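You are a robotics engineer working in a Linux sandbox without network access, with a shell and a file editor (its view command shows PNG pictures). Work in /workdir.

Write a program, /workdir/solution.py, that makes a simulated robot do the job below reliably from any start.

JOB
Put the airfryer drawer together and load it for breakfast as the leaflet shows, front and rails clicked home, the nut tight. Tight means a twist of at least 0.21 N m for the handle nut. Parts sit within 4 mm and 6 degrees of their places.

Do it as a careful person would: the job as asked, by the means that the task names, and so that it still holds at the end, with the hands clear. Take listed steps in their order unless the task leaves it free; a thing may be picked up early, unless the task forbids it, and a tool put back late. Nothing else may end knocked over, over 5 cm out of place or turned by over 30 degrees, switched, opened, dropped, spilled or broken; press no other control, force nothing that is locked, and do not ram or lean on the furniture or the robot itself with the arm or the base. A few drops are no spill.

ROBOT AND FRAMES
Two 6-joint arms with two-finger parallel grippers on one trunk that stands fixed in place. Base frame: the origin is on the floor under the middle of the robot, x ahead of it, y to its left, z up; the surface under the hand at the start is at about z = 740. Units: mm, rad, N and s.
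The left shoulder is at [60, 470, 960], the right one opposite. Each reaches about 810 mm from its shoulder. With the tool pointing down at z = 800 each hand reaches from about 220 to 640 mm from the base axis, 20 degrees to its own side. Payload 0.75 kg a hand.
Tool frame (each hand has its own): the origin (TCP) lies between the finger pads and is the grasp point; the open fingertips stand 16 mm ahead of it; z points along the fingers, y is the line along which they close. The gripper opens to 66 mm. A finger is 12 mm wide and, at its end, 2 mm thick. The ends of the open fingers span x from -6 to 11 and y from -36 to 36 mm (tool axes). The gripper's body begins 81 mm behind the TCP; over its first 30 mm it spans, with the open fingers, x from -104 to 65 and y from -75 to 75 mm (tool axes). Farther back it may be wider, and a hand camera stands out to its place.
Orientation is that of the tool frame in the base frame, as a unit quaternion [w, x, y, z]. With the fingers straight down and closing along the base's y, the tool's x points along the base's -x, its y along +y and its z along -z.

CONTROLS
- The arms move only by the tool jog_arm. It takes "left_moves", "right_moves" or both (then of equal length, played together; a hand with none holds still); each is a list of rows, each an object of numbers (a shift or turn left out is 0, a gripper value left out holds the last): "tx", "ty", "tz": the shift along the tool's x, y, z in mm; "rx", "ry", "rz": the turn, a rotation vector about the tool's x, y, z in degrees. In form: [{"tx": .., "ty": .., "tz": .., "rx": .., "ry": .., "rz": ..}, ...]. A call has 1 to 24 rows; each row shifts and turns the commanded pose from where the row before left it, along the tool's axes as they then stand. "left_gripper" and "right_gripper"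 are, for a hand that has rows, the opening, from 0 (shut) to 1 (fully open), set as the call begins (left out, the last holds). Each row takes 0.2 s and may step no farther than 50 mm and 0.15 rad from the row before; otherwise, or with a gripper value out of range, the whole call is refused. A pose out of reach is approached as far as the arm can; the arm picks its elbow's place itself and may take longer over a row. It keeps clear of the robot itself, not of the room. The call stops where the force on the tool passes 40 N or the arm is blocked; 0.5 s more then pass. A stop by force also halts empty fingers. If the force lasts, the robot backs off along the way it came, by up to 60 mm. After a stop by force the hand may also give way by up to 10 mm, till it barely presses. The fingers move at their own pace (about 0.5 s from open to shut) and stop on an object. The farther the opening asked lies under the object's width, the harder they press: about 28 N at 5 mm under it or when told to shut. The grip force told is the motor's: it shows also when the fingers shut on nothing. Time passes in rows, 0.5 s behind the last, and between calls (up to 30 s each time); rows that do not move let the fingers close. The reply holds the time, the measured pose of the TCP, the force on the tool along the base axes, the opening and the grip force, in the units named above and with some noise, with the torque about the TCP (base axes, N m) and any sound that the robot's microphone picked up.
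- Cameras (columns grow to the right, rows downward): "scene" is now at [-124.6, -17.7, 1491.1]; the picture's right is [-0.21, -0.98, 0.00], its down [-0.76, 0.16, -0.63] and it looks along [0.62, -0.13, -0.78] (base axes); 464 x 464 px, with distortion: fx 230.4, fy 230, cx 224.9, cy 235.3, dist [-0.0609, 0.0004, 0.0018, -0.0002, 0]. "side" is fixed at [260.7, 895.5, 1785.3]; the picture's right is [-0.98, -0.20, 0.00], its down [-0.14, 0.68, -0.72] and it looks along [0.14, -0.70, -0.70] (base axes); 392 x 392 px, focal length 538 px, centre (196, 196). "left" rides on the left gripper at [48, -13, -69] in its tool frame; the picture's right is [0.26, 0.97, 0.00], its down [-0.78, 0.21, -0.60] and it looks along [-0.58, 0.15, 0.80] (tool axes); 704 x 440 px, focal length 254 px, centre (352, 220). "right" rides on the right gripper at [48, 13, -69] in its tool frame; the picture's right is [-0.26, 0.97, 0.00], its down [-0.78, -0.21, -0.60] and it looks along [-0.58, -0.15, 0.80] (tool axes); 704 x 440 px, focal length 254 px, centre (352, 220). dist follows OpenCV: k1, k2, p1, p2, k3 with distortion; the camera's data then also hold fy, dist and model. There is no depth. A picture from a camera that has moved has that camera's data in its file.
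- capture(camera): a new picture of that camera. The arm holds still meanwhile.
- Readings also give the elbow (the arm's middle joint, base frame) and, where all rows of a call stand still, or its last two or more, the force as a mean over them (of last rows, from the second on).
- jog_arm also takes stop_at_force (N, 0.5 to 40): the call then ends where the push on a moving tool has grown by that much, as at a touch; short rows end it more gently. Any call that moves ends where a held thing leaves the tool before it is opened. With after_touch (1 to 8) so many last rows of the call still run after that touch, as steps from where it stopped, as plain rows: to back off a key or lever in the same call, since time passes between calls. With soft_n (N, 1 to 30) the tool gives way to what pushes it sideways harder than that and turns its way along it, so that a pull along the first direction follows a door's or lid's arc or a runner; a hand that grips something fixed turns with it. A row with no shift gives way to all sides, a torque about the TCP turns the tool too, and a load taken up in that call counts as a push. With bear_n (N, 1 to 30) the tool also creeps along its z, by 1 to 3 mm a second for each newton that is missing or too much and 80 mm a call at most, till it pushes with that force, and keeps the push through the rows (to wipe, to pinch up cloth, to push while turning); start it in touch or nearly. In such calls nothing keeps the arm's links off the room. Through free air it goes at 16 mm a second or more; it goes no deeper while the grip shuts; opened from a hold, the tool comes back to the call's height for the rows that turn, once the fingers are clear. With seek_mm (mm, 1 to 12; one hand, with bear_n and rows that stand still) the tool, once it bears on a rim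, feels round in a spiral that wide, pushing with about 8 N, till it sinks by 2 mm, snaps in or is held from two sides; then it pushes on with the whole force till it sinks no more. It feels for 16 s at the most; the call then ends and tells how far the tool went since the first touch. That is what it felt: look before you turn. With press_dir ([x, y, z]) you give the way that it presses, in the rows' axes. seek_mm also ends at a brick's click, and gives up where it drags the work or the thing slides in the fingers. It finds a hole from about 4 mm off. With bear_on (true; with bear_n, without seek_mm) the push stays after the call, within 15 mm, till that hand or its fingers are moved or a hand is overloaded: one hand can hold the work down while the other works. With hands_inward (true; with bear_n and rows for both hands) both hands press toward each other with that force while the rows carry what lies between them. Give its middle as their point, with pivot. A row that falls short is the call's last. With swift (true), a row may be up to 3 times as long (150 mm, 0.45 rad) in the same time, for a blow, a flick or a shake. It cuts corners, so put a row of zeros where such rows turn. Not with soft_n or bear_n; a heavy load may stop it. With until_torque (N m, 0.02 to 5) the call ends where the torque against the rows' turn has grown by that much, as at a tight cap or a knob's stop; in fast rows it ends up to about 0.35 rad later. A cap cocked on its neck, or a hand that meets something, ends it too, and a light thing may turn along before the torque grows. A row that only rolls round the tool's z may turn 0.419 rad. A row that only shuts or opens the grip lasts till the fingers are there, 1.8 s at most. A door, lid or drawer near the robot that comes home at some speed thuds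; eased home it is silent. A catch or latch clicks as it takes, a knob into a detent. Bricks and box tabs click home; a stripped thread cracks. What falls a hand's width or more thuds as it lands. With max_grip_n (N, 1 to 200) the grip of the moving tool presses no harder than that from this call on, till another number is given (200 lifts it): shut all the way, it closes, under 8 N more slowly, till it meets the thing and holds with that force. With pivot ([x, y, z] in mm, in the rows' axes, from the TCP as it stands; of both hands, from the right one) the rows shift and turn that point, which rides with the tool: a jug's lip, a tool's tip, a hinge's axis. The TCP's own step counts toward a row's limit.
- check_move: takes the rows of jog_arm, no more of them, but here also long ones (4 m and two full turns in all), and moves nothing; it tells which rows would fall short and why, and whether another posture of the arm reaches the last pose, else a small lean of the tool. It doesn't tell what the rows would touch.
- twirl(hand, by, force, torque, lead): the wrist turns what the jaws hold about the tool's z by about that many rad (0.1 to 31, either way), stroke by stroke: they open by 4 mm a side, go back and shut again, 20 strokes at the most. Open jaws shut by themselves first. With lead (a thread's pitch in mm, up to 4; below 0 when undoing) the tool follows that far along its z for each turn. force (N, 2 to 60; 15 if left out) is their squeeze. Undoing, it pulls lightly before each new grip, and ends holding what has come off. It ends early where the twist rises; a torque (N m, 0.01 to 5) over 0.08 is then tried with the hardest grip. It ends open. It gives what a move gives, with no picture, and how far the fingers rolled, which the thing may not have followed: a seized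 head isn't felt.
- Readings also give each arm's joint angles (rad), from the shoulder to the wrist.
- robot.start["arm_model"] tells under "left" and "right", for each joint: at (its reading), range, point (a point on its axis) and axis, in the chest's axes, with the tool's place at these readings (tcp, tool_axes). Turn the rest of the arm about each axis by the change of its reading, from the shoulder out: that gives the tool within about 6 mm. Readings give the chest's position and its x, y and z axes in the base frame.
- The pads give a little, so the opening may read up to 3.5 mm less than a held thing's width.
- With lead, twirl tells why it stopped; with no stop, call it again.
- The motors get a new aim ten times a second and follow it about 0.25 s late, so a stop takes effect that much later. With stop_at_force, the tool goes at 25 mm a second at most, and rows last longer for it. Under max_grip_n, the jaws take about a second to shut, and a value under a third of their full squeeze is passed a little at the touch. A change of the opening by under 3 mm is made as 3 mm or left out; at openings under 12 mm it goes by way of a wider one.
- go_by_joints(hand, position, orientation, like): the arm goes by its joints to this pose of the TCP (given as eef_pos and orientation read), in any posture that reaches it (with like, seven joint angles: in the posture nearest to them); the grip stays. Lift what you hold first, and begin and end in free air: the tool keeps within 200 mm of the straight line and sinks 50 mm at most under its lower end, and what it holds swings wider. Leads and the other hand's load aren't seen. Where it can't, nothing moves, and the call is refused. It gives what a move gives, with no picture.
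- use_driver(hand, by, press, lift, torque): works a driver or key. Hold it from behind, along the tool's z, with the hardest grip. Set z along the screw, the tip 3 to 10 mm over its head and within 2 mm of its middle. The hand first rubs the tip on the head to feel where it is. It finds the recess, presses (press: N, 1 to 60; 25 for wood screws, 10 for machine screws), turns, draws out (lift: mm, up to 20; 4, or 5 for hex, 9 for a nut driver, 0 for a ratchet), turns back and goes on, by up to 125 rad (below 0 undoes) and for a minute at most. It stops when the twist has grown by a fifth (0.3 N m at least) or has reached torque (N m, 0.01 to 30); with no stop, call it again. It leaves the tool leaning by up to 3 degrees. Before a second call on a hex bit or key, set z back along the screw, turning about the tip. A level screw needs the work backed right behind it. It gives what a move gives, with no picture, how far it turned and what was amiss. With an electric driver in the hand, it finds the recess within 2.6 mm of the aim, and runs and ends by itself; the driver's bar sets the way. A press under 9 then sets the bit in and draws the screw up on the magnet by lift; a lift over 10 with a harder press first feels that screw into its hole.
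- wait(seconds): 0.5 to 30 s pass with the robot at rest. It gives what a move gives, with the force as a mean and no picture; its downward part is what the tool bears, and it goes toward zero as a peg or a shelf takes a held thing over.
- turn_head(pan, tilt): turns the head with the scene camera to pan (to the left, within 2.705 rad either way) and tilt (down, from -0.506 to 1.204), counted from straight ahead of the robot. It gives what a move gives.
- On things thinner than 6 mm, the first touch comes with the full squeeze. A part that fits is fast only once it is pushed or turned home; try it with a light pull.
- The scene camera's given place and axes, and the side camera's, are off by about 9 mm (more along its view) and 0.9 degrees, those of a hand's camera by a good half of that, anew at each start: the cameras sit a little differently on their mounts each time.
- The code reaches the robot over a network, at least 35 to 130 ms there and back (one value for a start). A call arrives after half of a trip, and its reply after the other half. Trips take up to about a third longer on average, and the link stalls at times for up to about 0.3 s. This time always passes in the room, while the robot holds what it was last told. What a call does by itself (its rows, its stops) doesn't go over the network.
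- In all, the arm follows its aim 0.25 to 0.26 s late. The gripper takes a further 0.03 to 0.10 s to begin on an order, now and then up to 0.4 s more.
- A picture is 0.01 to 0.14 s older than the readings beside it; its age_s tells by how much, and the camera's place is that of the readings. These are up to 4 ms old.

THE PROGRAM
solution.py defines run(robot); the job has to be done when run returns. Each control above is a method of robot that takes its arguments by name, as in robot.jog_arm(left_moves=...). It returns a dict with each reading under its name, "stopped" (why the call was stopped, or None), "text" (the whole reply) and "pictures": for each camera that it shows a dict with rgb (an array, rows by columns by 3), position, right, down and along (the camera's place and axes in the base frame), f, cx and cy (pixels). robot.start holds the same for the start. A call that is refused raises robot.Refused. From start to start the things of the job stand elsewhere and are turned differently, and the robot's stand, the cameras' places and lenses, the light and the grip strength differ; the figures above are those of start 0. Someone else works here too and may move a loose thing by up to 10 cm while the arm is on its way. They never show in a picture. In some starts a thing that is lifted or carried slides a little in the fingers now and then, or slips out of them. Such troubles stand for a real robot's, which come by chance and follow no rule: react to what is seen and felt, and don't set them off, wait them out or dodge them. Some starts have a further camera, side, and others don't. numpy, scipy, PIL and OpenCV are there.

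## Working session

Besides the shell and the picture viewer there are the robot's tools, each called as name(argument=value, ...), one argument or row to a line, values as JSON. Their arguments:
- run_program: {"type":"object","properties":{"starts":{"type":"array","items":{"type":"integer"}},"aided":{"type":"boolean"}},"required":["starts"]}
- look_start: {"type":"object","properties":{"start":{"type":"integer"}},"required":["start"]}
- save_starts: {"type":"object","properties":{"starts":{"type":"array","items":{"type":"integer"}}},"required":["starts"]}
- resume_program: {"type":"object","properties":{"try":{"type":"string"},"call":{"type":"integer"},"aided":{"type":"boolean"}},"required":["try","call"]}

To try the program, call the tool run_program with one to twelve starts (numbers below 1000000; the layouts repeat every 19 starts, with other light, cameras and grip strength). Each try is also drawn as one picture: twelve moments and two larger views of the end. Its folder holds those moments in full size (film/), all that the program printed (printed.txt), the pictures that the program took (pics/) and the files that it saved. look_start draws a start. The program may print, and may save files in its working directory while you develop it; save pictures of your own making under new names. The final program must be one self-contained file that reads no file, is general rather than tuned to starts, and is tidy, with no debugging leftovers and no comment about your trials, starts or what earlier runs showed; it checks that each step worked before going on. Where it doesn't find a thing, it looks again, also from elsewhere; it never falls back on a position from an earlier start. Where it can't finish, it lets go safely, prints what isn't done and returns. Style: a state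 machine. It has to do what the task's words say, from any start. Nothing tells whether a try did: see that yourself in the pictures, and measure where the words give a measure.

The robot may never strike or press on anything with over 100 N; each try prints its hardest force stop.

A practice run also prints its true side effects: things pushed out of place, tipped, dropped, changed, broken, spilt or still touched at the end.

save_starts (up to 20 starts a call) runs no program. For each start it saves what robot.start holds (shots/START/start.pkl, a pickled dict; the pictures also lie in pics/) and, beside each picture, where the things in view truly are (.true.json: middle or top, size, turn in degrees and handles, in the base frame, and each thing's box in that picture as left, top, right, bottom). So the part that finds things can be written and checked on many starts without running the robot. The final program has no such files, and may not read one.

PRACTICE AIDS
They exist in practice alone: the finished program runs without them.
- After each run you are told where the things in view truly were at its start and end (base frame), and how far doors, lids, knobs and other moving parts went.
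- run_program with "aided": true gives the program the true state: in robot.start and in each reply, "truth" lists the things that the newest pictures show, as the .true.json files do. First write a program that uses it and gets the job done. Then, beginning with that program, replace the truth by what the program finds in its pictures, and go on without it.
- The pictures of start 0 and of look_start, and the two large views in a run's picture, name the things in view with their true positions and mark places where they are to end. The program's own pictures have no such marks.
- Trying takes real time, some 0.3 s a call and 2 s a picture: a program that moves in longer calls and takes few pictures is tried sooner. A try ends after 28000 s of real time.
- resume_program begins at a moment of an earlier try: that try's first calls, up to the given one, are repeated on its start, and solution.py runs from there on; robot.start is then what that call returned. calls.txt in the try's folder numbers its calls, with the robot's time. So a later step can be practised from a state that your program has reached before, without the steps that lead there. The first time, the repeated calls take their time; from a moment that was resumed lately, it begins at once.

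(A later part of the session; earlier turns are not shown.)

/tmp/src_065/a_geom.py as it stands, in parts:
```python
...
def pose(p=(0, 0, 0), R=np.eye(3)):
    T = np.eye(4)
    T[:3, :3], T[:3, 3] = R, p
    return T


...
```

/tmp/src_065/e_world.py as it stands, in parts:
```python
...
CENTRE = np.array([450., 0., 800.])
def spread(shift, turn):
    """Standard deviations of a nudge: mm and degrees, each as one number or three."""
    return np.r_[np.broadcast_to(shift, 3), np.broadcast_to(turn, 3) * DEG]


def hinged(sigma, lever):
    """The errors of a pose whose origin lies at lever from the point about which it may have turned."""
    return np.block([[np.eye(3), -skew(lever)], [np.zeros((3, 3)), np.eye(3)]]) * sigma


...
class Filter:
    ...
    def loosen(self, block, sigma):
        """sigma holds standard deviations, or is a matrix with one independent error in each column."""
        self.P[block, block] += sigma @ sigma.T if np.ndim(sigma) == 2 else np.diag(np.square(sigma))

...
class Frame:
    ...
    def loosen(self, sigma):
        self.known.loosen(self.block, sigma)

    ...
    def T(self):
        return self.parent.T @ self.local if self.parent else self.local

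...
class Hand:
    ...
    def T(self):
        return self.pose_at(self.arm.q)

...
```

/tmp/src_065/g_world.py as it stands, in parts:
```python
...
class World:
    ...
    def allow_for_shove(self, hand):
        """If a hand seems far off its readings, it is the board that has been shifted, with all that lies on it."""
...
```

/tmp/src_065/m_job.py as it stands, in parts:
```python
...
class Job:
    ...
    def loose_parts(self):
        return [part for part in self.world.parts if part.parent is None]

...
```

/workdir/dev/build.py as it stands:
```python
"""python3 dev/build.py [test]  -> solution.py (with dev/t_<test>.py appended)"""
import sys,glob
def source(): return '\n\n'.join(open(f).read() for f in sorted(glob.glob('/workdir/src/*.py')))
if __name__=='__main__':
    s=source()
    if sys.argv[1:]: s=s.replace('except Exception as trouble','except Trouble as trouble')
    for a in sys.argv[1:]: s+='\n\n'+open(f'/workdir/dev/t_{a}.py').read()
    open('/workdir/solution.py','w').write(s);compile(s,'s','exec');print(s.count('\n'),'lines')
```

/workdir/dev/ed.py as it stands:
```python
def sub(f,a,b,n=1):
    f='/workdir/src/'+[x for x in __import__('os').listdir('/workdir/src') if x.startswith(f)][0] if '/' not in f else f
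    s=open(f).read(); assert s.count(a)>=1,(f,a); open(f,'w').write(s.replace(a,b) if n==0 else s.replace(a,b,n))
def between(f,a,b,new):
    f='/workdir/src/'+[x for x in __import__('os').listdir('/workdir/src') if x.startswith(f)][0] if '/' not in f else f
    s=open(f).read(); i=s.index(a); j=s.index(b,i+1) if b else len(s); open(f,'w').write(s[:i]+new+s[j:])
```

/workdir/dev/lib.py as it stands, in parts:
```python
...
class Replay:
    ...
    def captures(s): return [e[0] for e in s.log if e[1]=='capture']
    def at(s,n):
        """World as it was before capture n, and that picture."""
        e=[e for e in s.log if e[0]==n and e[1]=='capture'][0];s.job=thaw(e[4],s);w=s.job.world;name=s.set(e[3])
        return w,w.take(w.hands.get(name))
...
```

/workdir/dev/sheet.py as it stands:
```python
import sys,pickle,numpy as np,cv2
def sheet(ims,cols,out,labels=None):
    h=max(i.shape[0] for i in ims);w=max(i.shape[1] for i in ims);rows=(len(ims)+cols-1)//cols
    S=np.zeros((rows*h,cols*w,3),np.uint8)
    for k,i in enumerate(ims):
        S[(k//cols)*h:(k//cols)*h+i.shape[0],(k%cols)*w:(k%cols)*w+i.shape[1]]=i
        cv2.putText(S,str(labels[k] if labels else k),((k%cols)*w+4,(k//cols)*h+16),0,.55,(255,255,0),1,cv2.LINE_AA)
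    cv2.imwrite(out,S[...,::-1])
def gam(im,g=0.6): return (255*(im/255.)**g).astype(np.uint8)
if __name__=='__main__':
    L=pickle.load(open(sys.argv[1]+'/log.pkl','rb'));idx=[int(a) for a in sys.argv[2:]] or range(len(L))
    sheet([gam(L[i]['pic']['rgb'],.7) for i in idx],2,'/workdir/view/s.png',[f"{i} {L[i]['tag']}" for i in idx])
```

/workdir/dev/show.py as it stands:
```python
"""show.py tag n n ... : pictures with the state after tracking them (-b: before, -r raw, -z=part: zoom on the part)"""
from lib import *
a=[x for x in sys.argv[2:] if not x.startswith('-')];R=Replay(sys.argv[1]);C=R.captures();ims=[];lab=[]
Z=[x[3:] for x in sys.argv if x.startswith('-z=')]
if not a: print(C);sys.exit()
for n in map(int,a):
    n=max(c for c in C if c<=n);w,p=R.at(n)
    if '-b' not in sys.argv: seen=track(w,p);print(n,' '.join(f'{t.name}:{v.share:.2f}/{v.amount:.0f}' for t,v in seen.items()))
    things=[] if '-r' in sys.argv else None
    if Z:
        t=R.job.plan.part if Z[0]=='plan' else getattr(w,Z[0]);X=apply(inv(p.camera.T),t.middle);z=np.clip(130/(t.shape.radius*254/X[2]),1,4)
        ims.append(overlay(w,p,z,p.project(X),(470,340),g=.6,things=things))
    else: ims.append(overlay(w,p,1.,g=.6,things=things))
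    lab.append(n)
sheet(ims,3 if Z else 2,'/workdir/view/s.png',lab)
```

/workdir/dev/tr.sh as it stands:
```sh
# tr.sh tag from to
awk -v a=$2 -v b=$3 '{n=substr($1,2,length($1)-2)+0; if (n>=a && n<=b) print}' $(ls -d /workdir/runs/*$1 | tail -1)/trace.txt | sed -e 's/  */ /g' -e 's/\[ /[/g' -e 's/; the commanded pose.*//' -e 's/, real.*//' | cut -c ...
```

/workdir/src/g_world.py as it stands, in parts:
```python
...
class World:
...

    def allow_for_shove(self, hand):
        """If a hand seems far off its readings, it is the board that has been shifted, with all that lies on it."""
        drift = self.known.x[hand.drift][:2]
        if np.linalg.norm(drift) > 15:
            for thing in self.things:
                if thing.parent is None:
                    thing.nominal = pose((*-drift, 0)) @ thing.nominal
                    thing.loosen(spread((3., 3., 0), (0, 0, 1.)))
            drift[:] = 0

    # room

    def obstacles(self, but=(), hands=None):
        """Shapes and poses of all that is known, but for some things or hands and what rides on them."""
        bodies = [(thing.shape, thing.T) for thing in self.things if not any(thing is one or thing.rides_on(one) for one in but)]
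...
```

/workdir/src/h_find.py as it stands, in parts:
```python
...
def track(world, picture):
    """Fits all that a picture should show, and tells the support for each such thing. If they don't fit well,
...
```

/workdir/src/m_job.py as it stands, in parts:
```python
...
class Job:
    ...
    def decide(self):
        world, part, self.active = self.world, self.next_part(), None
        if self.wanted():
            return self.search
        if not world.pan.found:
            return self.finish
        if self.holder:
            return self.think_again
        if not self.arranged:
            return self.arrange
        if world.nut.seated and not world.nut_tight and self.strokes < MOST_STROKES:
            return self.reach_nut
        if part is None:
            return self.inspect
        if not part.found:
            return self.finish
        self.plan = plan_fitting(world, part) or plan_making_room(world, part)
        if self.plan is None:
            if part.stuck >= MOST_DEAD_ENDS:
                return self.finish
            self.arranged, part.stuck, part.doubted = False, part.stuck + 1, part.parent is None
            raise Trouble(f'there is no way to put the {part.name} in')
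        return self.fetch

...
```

```bash
cd /workdir/dev; export OMP_NUM_THREADS=1 OPENBLAS_NUM_THREADS=1 PYTHONPATH=.:$PYTHONPATH; cat > /tmp/b.py <<'EOF'
from lib import *
np.set_printoptions(precision=1,suppress=True,linewidth=220)
tag='066_start1011'
R=Replay(tag)
def st(w): return f"board {w.board.T[:3,3]} pan {w.pan.T[:3,3]} plate {w.plate.T[:3,3]} "+' '.join(f'{w.known.x[h.drift][:3]}' for h in w.hands.values())
for n in [c for c in R.captures() if 606<=c<=634]:
    w,p=R.at(n); print(n,'  ',st(w)); seen=track(w,p); print('   ->',st(w),' '.join(f'{t.name[:5]}:{v.share:.2f}/{v.amount:.0f}' for t,v in seen.items() if v.amount>20))
EOF
python3 /tmp/b.py; python3 show.py 066_start1011 609 611 612 615 >/dev/null
```

```text
606    board [ 458.1 -117.   748.3] pan [412.1 -26.5 746.9] plate [408.6 -25.8 841. ] [ 2.3 -1.5  1.1] [ 0.1 -0.   0. ]
   -> board [ 458.1 -117.   748.3] pan [412.1 -26.5 746.9] plate [408.3 -25.3 840. ] [ 2.2 -1.1  0.3] [ 0.1 -0.   0. ] board:0.84/32 plate:0.70/117 rail:0.67/26
608    board [ 458.1 -117.   748.3] pan [412.1 -26.5 746.9] plate [408.6 -25.4 840.5] [ 2.2 -1.   0.3] [ 0. -0.  0.]
   -> board [ 448.  -101.2  748.3] pan [401.9 -10.9 746.9] plate [408.1 -25.  840.5] [ 1.8 -0.7  0.3] [ 0.   0.  -8.2] board:0.70/24 pan:0.70/34 front:0.78/32 plate:0.80/91 orang:0.79/23 handl:0.81/26
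609    board [ 449.6 -101.3  748.3] pan [401.8 -11.  746.9] plate [398.1  -9.4 840.9] [-8.2 15.   0.3] [-0.1  0.  -8.3]
   -> board [ 456.4 -116.4  748.3] pan [409.7 -26.1 746.9] plate [406.6 -24.5 840.9] [0.  0.  0.3] [-0.1 -0.1 -8.3] board:0.81/33 plate:0.69/118 rail:0.68/26
611    board [ 456.3 -116.5  748.3] pan [409.8 -25.6 746.9] plate [409.8 -25.  823. ] [0.1 0.1 0.2] [-0.  -0.  -8.3]
   -> board [ 449.1 -101.9  748.3] pan [402.2 -11.2 746.8] plate [409.7 -24.9 823.1] [0.  0.2 0.3] [ 0.   0.  -8.5] board:0.82/24 pan:0.70/38 front:0.79/33 plate:0.76/97 orang:0.80/22 handl:0.80/26
612    board [ 449.1 -101.9  748.3] pan [402.2 -11.2 746.8] plate [410.  -25.5 823.7] [0.  0.2 0.3] [ 0.   0.  -8.4]
   -> board [ 448.8 -102.5  748.3] pan [403.9 -13.2 746.9] plate [403.7 -12.9 823.9] [-6.2 12.8  0.5] [ 0.   0.  -8.4] board:0.84/36 plate:0.71/118 rail:0.71/25
615    board [ 448.8 -102.5  748.3] pan [403.9 -13.2 746.9] plate [403.5 -12.9 796.9] [-6.1 12.6  0.4] [ 0.   0.  -8.4]
   -> board [ 449.  -102.9  748.3] pan [402.4 -11.3 746.8] plate [402.2 -10.1 796.7] [-7.6 15.3  0.3] [ 0.1  0.2 -8.4] board:0.82/25 pan:0.74/49 front:0.78/33 plate:0.79/65 orang:0.81/22 handl:0.80/26
616    board [ 449.  -102.9  748.3] pan [402.4 -11.3 746.8] plate [403.5 -12.7 796.8] [-6.5 13.1  0.3] [ 0.1  0.2 -8.4]
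   -> board [ 456.1 -117.2  748.3] pan [409.2 -25.2 746.9] plate [410.  -25.7 796.1] [ 0.   0.  -0.5] [ 0.1  0.2 -8.4] board:0.82/24 pan:0.76/44 front:0.83/21 plate:0.71/118
618    board [ 456.1 -117.2  748.3] pan [409.2 -25.2 746.9] plate [408.7 -25.7 774.3] [ 0.   0.  -0.4] [ 0.1  0.2 -8.4]
   -> board [ 450.2 -103.1  748.3] pan [402.8 -12.  746.9] plate [408.6 -25.2 774.6] [-0.1  0.4 -0.1] [ 0.   0.  -8.6] board:0.85/25 pan:0.75/50 front:0.78/33 plate:0.81/49 orang:0.80/22 handl:0.80/26
619    board [ 450.2 -103.1  748.3] pan [402.8 -12.  746.9] plate [408.7 -25.5 775. ] [-0.1  0.3 -0.1] [ 0.   0.  -8.6]
   -> board [ 450.2 -103.1  748.3] pan [406.9 -22.  746.9] plate [408.1 -24.2 774.4] [-0.6  1.6 -0.7] [ 0.  -0.4 -8.6] pan:0.65/32 front:0.82/22 plate:0.69/107
622    board [ 450.2 -103.1  748.3] pan [406.9 -22.  746.9] plate [406.4 -22.6 773.7] [-0.6  1.6 -0.7] [ 0.  -0.4 -8.6]
   -> board [ 452.4 -105.5  748.3] pan [405.1 -18.3 747. ] plate [405.6 -20.8 773.9] [-1.3  3.1 -0.4] [ 2.9 -7.4 -8.5] board:0.84/25 pan:0.75/49 front:0.78/33 plate:0.59/49 orang:0.79/22 handl:0.81/26
623    board [ 452.4 -105.5  748.3] pan [405.1 -18.3 747. ] plate [405.7 -21.6 774. ] [-1.1  2.7 -0.4] [ 2.9 -7.4 -8.5]
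   -> board [ 452.6 -105.5  748.3] pan [405.3 -18.6 747. ] plate [405.  -20.5 773.8] [-1.8  3.9 -0.4] [ 3.1 -7.8 -8.5] pan:0.69/31 front:0.82/22 plate:0.68/118
633    board [ 452.6 -105.5  748.3] pan [405.3 -18.6 747. ] plate [406.6 -20.7 750.8] [-1.6  3.3 -0.4] [ 3.1 -7.8 -8.5]
   -> board [ 452.9 -105.7  748.3] pan [407. -22. 747.] plate [405.4 -18.8 751. ] [-2.7  5.6 -0.2] [ 3.4 -8.6 -8.5] front:0.78/23 plate:0.72/118
634    board [ 452.9 -105.7  748.3] pan [407. -22. 747.] plate [405.4 -18.8 751. ] [-2.7  5.5 -0.2] [ 3.4 -8.6 -8.4]
   -> board [ 453.2 -107.3  748.3] pan [405.5 -19.3 747. ] plate [404.4 -16.1 751.1] [-3.6  8.1 -0.1] [ 3.3 -8.5 -8.5] board:0.84/24 pan:0.74/48 front:0.77/34 plate:0.79/30 orang:0.80/22 handl:0.80/26
```

View /workdir/view/s.png

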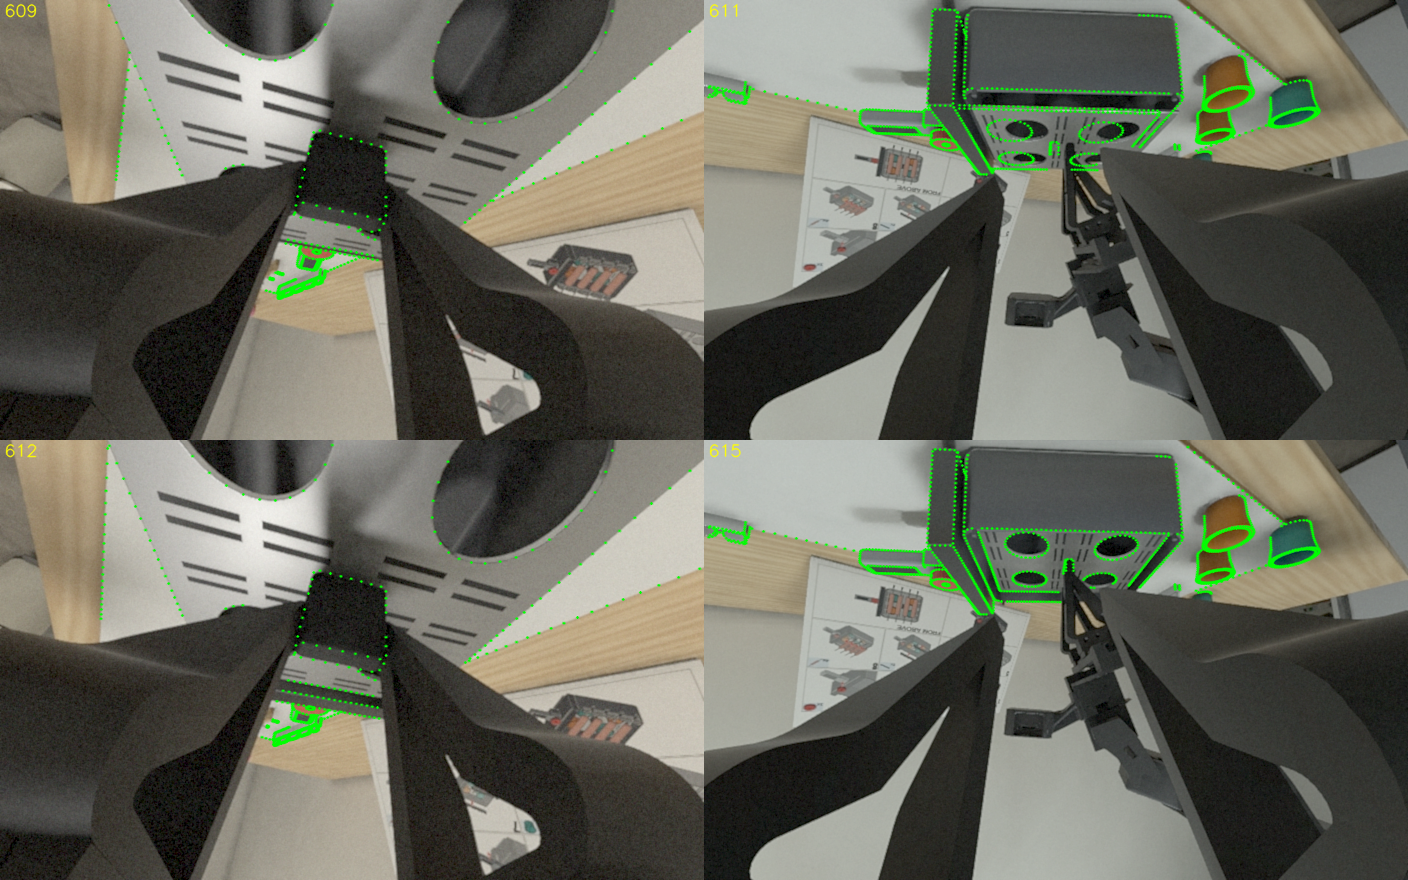

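```bash
cd /workdir/dev; export OMP_NUM_THREADS=1 OPENBLAS_NUM_THREADS=1 PYTHONPATH=.:$PYTHONPATH; cat > /tmp/e2.py <<'EOF'
from ed import *
between('g_','    def allow_for_shove','    # room','''    def allow_for_shove(self, hand):
        """If a hand that looks down, where its readings are best known, seems far off them, it is the board that has been
        shifted, with all that lies on it."""
        drift, together = self.known.x[hand.drift][:2], np.zeros((len(self.known.x), 6))
        if np.linalg.norm(drift) > 15 and hand.T[2, 2] < -.7 and not self.other(hand).held:
            for thing in self.things:
                if thing.parent is None:
                    thing.nominal = pose((*-drift, 0)) @ thing.nominal
                    thing.loosen(spread((1., 1., 0), (0, 0, .5)))
                    together[thing.block] = hinged(spread((3., 3., 0), (0, 0, 1.)), thing.T[:3, 3] - CENTRE)
            self.known.loosen(slice(None), together)
            drift[:] = 0

''')
sub('m_','''            self.arranged, part.stuck, part.doubted = False, part.stuck + 1, part.parent is None
''','''            self.arranged, part.stuck = False, part.stuck + 1
            for other in self.loose_parts():
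                other.doubted = other.found and np.linalg.norm(other.middle - part.middle) < 130
''')
EOF
python3 /tmp/e2.py; python3 build.py log; sh tr.sh 066_start1010 866 900 190; echo; sh tr.sh 066_start463 832 880 190
```

```text
3209 lines
[869] look l plate:0.81/77 mould:0.80/71 mould:0.76/60 seat [0.2 2.4 21.3] rot[0.3 0. -0.1] grip [-1. 0.4 1.5] rot[0.7 1.2 -0.6] w4.2
[873] look l plate:0.82/76 mould:0.79/71 mould:0.76/60 seat [-0.8 -0.2 19.3] rot[-0.2 0.2 -0.3] grip [-1. 0.5 1.5] rot[0.7 1.3 -0.5] w4.2
[881] sink 16:-2.1,0.6,-1.6 13:-1.0,-0.0,-0.7 10:-0.5,-0.0,-1.1 7:0.2,0.6,1.0 4:0.0,0.8,0.3 1:0.3,0.9,1.5 -2:0.6,1.1,3.3 -5:0.9,1.2,6.2
[882] look l plate:0.81/72 mould:0.80/50 mould:0.77/42 seat [-0.6 -0.1 1.3] rot[0.1 -0. 0.3] grip [-1.1 0.7 1.8] rot[0.9 1. -0.3] w4.0
[882] == release (1456 s
[884] == check (1460 s
[885] look l pan:0.84/34 plate:0.80/82 mould:0.75/33 mould:0.82/46 mould:0.76/46 
[885] !! check: the orange mould does not sit in its place
[885] sits orange mould [-0.2 0.2 4.2] rot[2.6 -5.3 -0. ]
[885] == recover (1460 s
[886] == fetch orange mould cost 0.3 right lean 6 at [-0. -21.1 33. ] final (1463 s
[891] look r board:0.85/30 pan:0.85/66 front:0.85/32 plate:0.85/110 mould:0.79/30 mould:0.70/51 
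[893] look r pan:0.83/52 plate:0.83/148 mould:0.70/59 

[832] look l board:0.85/32 mould:0.72/55 rail:0.76/95 grip [-0.9 0.1 0.2] rot[1. 0.5 -0.2] w4.1
[832] == fit_in orange mould (1376 s
[835] look l plate:0.84/56 mould:0.73/63 mould:0.70/57 seat [-2.2 7.6 39.3] rot[0.2 -0.3 0.2] grip [-1.3 0.2 0.5] rot[0.8 1.1 -0.5] w3.8
[835] vagueness 0.54
[835] == insert (1386 s
[839] look l plate:0.78/72 mould:0.75/70 mould:0.68/57 seat [0.1 3. 21.4] rot[0.1 -0.3 -0.2] grip [-1.4 0.3 0.6] rot[0.8 1.3 -0.5] w3.8
[844] look l plate:0.77/76 mould:0.79/69 mould:0.71/44 seat [-1.6 -0.7 12.7] rot[0.2 -0. 0.2] grip [-1.3 0.3 0.5] rot[0.9 1.2 -0.4] w3.8
[844] !! insert: the orange mould does not come into line with its seat
[844] == recover (1398 s
[845] look l plate:0.78/76 mould:0.77/69 mould:0.72/44 seat [-1.8 -0.8 12.8] rot[0.2 0.1 0.2] grip [-1.4 0.4 0.6] rot[0.9 1.2 -0.4] w3.8
[847] look l pan:0.67/27 plate:0.78/69 mould:0.75/65 mould:0.70/56 seat [-4.5 -2.2 38.4] rot[0.3 0.1 -0.1] grip [-1.5 0.4 0.7] rot[0.9 1.6 -0.5] w3.8
[847] == think_again (1402 s
[847] == fit_in orange mould (1402 s
[849] look l plate:0.81/64 mould:0.75/67 mould:0.70/57 seat [-1.1 -1. 35.7] rot[-0.3 0.3 -0.1] grip [-1.5 0.3 0.6] rot[0.9 1.6 -0.5] w3.8
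[849] vagueness 0.50
[849] == insert (1404 s
[853] look l plate:0.79/72 mould:0.76/73 mould:0.72/57 seat [0.9 -0.3 19.5] rot[-0.2 -0.3 -0.3] grip [-1.5 0.3 0.6] rot[0.7 1.7 -0.5] w3.8
[861] sink 16:1.4,0.6,1.6 13:1.0,0.4,3.1 10:1.8,0.9,1.6 7:0.3,1.2,0.1 4:0.4,0.6,2.4 1:0.4,1.4,0.3 -2:1.0,1.2,2.5 -5:1.4,1.5,5.4
[862] look l plate:0.76/73 mould:0.79/48 mould:0.72/40 seat [-0.1 -0.2 1.2] rot[0.2 -0.3 0.2] grip [-1.5 0.6 0.9] rot[1. 1.8 -0.1] w3.8
[862] == release (1418 s
[864] == check (1422 s
[865] look l pan:0.83/37 plate:0.75/83 mould:0.77/52 mould:0.75/47 
[865] !! check: the orange mould does not sit in its place
[865] sits orange mould [-0.4 0.2 4.3] rot[2.5 -4.3 0. ]
[865] == recover (1422 s
[866] == fetch orange mould cost 0.2 right lean 6 at [-5.5 -20.4 33. ] final (1425 s
[872] look r board:0.83/30 pan:0.83/66 front:0.78/64 plate:0.84/119 mould:0.51/47 
[874] look r pan:0.67/51 front:0.75/40 plate:0.81/148 mould:0.73/57 
```

```bash
cd /workdir/dev; export OMP_NUM_THREADS=1 OPENBLAS_NUM_THREADS=1 PYTHONPATH=.:$PYTHONPATH; sed -n 1,200p lib.py | grep -n "def " ; grep -A12 "def true_at" lib.py; grep -A14 "def versus" lib.py; sh tr.sh 066_start1010 893 915 190;  sh tr.sh 066_start463 874 895 190; python3 show.py 066_start1010 882 885 891 893 >/dev/null
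```

```text
6:def overlay(w,pic,z=1,ctr=None,size=None,g=.7,fingers=False,things=None):
22:def folder(tag): return sorted(glob.glob(f'/workdir/runs/*{tag}'))[-1]
23:def load(tag):
28:def truth_of(start):
37:    def __init__(s,tag): s.log=load(tag);s.start=s.log[0][3];s.k=0
38:    def set(s,r): s.r=dict(r,pictures={k:dict(v,rgb=cv2.imdecode(v['rgb'],1)) for k,v in r['pictures'].items()});return list(r['pictures'])[0]
39:    def until_capture(s,w):
46:    def capture(s,camera): return s.r
47:    def captures(s): return [e[0] for e in s.log if e[1]=='capture']
48:    def at(s,n):
52:def state(tag,n):
54:def pp(T): return f'({T[0,3]:.0f},{T[1,3]:.0f},{yaw_of(T)/DEG:.0f})'
55:def true_at(R,n,name):
def true_at(R,n,name):
    return [(e[0],t['centre'],t['yaw'],t['tilt']) for e in R.log if e[0]==n for t in e[3].get('truth',[]) if t['name']==TN[name]]
[893] look r pan:0.83/52 plate:0.83/148 mould:0.70/59 
[901] closed 3.2 [1. -0. 1.5] rot[-0. 0.1 0. ]
[903] look r pan:0.84/46 front:0.80/48 plate:0.84/89 mould:0.82/56 seat [-0.2 2.5 33.2] rot[2.7 -5.9 31. ] grip [0.3 -0.2 2.4] rot[-0.7 0.2 0.1] w3.2
[903] == fit_in orange mould (1496 s
[905] look r pan:0.77/33 plate:0.84/68 mould:0.73/72 mould:0.80/56 seat [-0.7 -0.9 38.3] rot[0.1 0. 0. ] grip [0.4 -0.3 2.4] rot[-0.7 0.1 0.1] w3.0
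[905] vagueness 0.66
[905] == insert (1500 s
[909] look r plate:0.84/59 mould:0.67/70 mould:0.82/55 seat [-1.1 0.7 17.6] rot[-0.1 0.2 -0.4] grip [0.4 -0.2 2.3] rot[-0.6 0.1 0. ] w3.0
[913] look r plate:0.84/60 mould:0.68/72 mould:0.82/55 seat [-1.1 1.2 21.1] rot[0.2 0.2 0.1] grip [0.4 -0.2 2.3] rot[-0.6 0.1 0. ] w3.0
[874] look r pan:0.67/51 front:0.75/40 plate:0.81/148 mould:0.73/57 
[881] closed 3.2 [-0.2 0. 0.7] rot[0. -0.2 -0. ]
[883] look r pan:0.67/45 front:0.80/45 plate:0.84/89 mould:0.76/58 seat [3.5 -1.6 33.9] rot[0.8 -5.2 45.5] grip [0.4 -0.2 0.7] rot[-0.2 -0.8 -0. ] w3.2
[883] == fit_in orange mould (1456 s
[885] look r pan:0.63/29 plate:0.83/66 mould:0.64/51 mould:0.76/57 seat [-1.8 0.8 39.6] rot[0.3 -2.2 0.2] grip [0.5 -0.4 0.4] rot[-0.6 -3.3 0.6] w3.0
[885] vagueness 0.60
[885] == insert (1461 s
[889] look r pan:0.65/30 plate:0.83/50 mould:0.62/65 mould:0.78/58 seat [0.6 -1.1 19.5] rot[0. -0.2 -0.3] grip [0.6 -0.4 0.3] rot[-0.7 -3.4 0.3] w3.0
[892] look r pan:0.63/29 plate:0.82/53 mould:0.62/62 mould:0.79/58 seat [-0. 0.6 20. ] rot[0.1 0.2 -0.4] grip [0.7 -0.4 0.3] rot[-0.6 -3.4 0.3] w3.0
```

View /workdir/view/s.png

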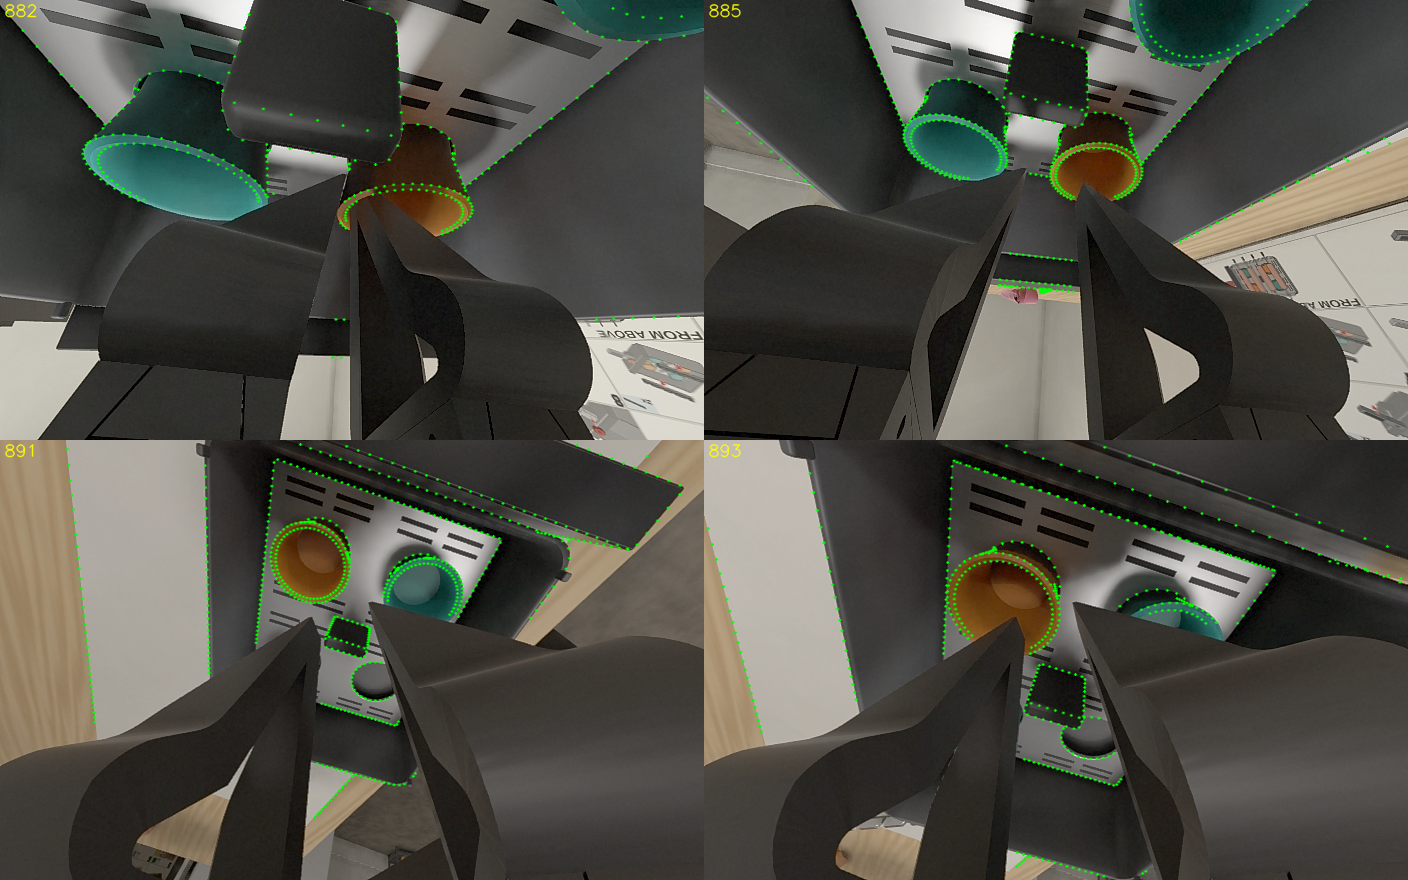

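```bash
cd /workdir/dev; export OMP_NUM_THREADS=1 OPENBLAS_NUM_THREADS=1 PYTHONPATH=.:$PYTHONPATH; cat > /tmp/b.py <<'EOF'
from lib import *
for tag,ns in (('066_start1010',(882,885,891,893)),('066_start463',(862,865,872,874))):
    R=Replay(tag)
    for e in R.log:
        if e[0] in ns:
            print(tag,e[0],[(t['name'][:6],np.round(t['centre'],1).tolist(),t['tilt']) for t in e[3].get('truth',[]) if 'mould' in t['name']])
EOF
python3 /tmp/b.py; sh tr.sh 066_start413 150 185 190;  sh tr.sh 066_start1010 990 1012 190; sh tr.sh 066_start459 855 868 190
```

```text
066_start1010 882 [('teal e', [453.0, 16.0, 772.0], 0), ('orange', [470.0, -73.0, 772.0], 0), ('orange', [409.0, 185.0, 768.0], 0), ('teal e', [399.0, -86.0, 772.0], 0)]
066_start1010 885 [('teal e', [453.0, 16.0, 772.0], 0), ('orange', [470.0, -72.0, 774.0], 6), ('orange', [409.0, 185.0, 768.0], 0), ('teal e', [399.0, -86.0, 772.0], 0)]
066_start1010 891 [('teal e', [453.0, 16.0, 772.0], 0), ('orange', [470.0, -72.0, 774.0], 6), ('orange', [409.0, 185.0, 768.0], 0), ('teal e', [399.0, -86.0, 772.0], 0)]
066_start1010 893 [('teal e', [453.0, 16.0, 772.0], 0), ('orange', [470.0, -72.0, 774.0], 6), ('orange', [409.0, 185.0, 768.0], 0), ('teal e', [399.0, -86.0, 772.0], 0)]
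066_start463 862 [('teal e', [383.0, -84.0, 772.0], 0), ('orange', [496.0, 186.0, 768.0], 0), ('orange', [455.0, -85.0, 772.0], 0), ('teal e', [456.0, 6.0, 772.0], 0)]
066_start463 865 [('teal e', [384.0, -84.0, 772.0], 0), ('orange', [496.0, 186.0, 768.0], 0), ('orange', [456.0, -84.0, 774.0], 5), ('teal e', [456.0, 6.0, 772.0], 0)]
066_start463 872 [('teal e', [384.0, -84.0, 772.0], 0), ('orange', [496.0, 186.0, 768.0], 0), ('orange', [456.0, -84.0, 774.0], 5), ('teal e', [456.0, 6.0, 772.0], 0)]
066_start463 874 [('teal e', [384.0, -84.0, 772.0], 0), ('orange', [496.0, 186.0, 768.0], 0), ('orange', [456.0, -84.0, 774.0], 5), ('teal e', [456.0, 6.0, 772.0], 0)]
[150] look r pan:0.77/27 front:0.78/87 seat [8.9 -4.8 46.9] rot[-0.9 0.5 0.1] grip [0.8 -0.1 1.1] rot[0.1 -1.1 -0.2] w19.6
[153] look l board:0.82/39 pan:0.81/53 front:0.83/33 mould:0.66/30 mould:0.64/28 rail:0.75/33 seat [10.8 -4.1 44.8] rot[0.2 -0.3 0.2]
[154] look r pan:0.78/27 front:0.77/87 seat [9.2 -4.5 45.1] rot[-0.1 0.5 -0.1] grip [0.7 -0.1 1. ] rot[0.1 -1. -0.2] w19.6
[154] == insert (290 s
[158] look l board:0.82/38 pan:0.79/53 mould:0.65/30 mould:0.63/28 seat [1.6 -0.2 28.1] rot[-0.1 -0.1 0. ]
[159] look r front:0.78/87 seat [3.4 0.1 27.8] rot[-0.4 -0.2 -0.2] grip [0.7 -0.1 1. ] rot[0.1 -1. -0.2] w19.6
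[163] look l board:0.82/37 pan:0.78/53 front:0.82/29 mould:0.65/30 mould:0.64/27 seat [0. 0.9 30.3] rot[0.4 0.2 -0.1]
[164] look r front:0.77/87 seat [-1.3 0.8 30.6] rot[0.1 0.3 -0. ] grip [0.7 -0.1 1.1] rot[0.2 -1.1 -0.3] w19.6
[168] look l board:0.82/37 pan:0.81/53 mould:0.66/30 mould:0.67/27 seat [1.5 -3.4 27. ] rot[-0.2 -0.2 -0.4]
[169] look r front:0.79/87 seat [3. -3.9 27.2] rot[-0.5 -0.3 -0.6] grip [0.6 -0.1 1.1] rot[0.2 -1. -0.2] w19.6
[169] !! insert: the front does not come into line with its seat
[169] == recover (307 s
[170] look r front:0.79/87 seat [3.1 -3.9 27.4] rot[-0.6 -0.4 -0.8] grip [0.7 -0.1 1.2] rot[0.1 -1.1 -0.2] w19.6
[172] look r front:0.78/87 seat [2.9 -3.4 59.2] rot[-0.3 0. -0.2] grip [0.8 -0.1 1.1] rot[0.1 -1.1 -0.3] w19.6
[172] == think_again (310 s
[172] == fit_in front (310 s
[174] look r pan:0.73/29 front:0.75/87 seat [9.1 1.5 48.2] rot[0.1 -0.1 0.1] grip [0.8 -0.1 1.1] rot[0.1 -1.2 -0.3] w19.6
[176] look l pan:0.80/58 mould:0.69/36 seat [9.2 1.6 48.3] rot[0.2 -0.1 0.2]
[177] look r pan:0.77/26 front:0.75/87 seat [8.9 1.7 48.2] rot[0.1 -0.1 0.1] grip [0.8 -0.1 1.2] rot[0.1 -1.2 -0.3] w19.6
[177] == insert (315 s
[181] look l pan:0.78/58 front:0.72/29 mould:0.71/36 seat [-0.7 -0.5 30.7] rot[0.1 0.3 -0.2]
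[182] look r front:0.73/87 seat [-0.7 0.7 31.1] rot[-0. 0.4 -0.1] grip [0.8 -0.1 1.1] rot[0.1 -1.1 -0.2] w19.6
[183] look l pan:0.78/58 front:0.73/29 mould:0.70/36 seat [-0.6 -0.2 31. ] rot[0.3 0.4 -0.2]
[184] look r front:0.73/87 seat [-1.9 0.7 31.4] rot[0.2 0.4 -0.1] grip [0.7 -0.1 1.1] rot[0. -1.1 -0.2] w19.6
[990] closed 9.8 [-0.6 0. -0.9] rot[0. 0. 0.]
[992] look l board:0.86/25 rail:0.85/177 grip [-1. -0.3 -1.3] rot[-1.2 0.1 -0.8] w9.8
[992] == fit_in rail (1634 s
[995] look l pan:0.80/62 front:0.85/28 plate:0.83/51 mould:0.80/38 mould:0.69/37 rail:0.84/176 seat [3.9 -4.4 40. ] rot[-0.2 0.2 -0.1] grip [-1. -0.2 -1.4] rot[-1.3 0.4 -0.6] w9.8
[995] vagueness 0.94
[995] == insert (1641 s
[999] look l pan:0.79/50 plate:0.82/69 mould:0.79/39 mould:0.75/50 rail:0.83/178 seat [-1.3 0.6 21.7] rot[-0. 0.2 0.3] grip [-1. -0.2 -1.4] rot[-1.4 0.4 -0.5] w9.8
[1004] look l pan:0.78/48 plate:0.83/73 mould:0.79/40 mould:0.77/52 rail:0.82/179 seat [-2.6 -0.1 13.1] rot[-0.1 0.5 0.4] grip [-1.1 -0.2 -1.4] rot[-1.4 0.5 -0.4] w9.8
[1004] !! insert: the rail does not come into line with its seat
[1004] == recover (1652 s
[1005] look l pan:0.79/48 plate:0.83/74 mould:0.78/40 mould:0.77/52 rail:0.83/180 seat [-3.2 -0.4 12.4] rot[-0.3 0.5 0.4] grip [-1. -0.2 -1.4] rot[-1.3 0.4 -0.3] w9.8
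[1007] look l pan:0.81/62 plate:0.83/59 mould:0.81/37 mould:0.70/37 rail:0.83/179 seat [-6.4 -1.4 42.4] rot[-0.6 0.8 0.2] grip [-1. -0.2 -1.4] rot[-1.3 0.4 -0.3] w9.8
[1007] == think_again (1656 s
[1007] == fit_in rail (1656 s
[1009] look l pan:0.80/49 front:0.84/32 plate:0.84/52 mould:0.82/36 mould:0.68/41 rail:0.84/179 seat [0.4 2. 46.8] rot[0.3 -0.5 -0.4] grip [-1. -0.2 -1.5] rot[-1.4 0.5 -0.3] w9.8
[1009] vagueness 1.81
[1012] look r board:0.85/34 pan:0.85/54 front:0.84/107 plate:0.86/67 mould:0.81/28 mould:0.67/36 mould:0.62/35 mould:0.77/27 rail:0.81/58 seat [1. 3.5 46.7] rot[0.4 -0.8 -0.1]
[857] look l plate:0.81/72 mould:0.78/78 mould:0.78/62 seat [-1.5 -0.6 17.8] rot[-0.5 0.4 0. ] grip [-0.7 0.5 1.2] rot[1.2 3.3 -0.1] w4.1
[861] look l plate:0.80/71 mould:0.77/78 mould:0.77/63 seat [-0.9 -0.9 20.9] rot[-0.1 0.1 0.1] grip [-0.7 0.6 1.3] rot[1.2 3.6 -0.1] w4.1
[866] look l plate:0.78/69 mould:0.78/80 mould:0.77/49 seat [-2. -0.6 12.7] rot[-0.2 0.1 0.2] grip [-0.8 0.6 1.3] rot[1.1 3.7 -0.2] w4.1
[866] !! insert: the orange mould does not come into line with its seat
[866] == recover (1531 s
[867] look l plate:0.78/70 mould:0.79/80 mould:0.79/49 seat [-2.1 -0.8 12.8] rot[-0.2 0.2 0.2] grip [-0.8 0.7 1.5] rot[1.1 3.6 -0.2] w4.1
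```

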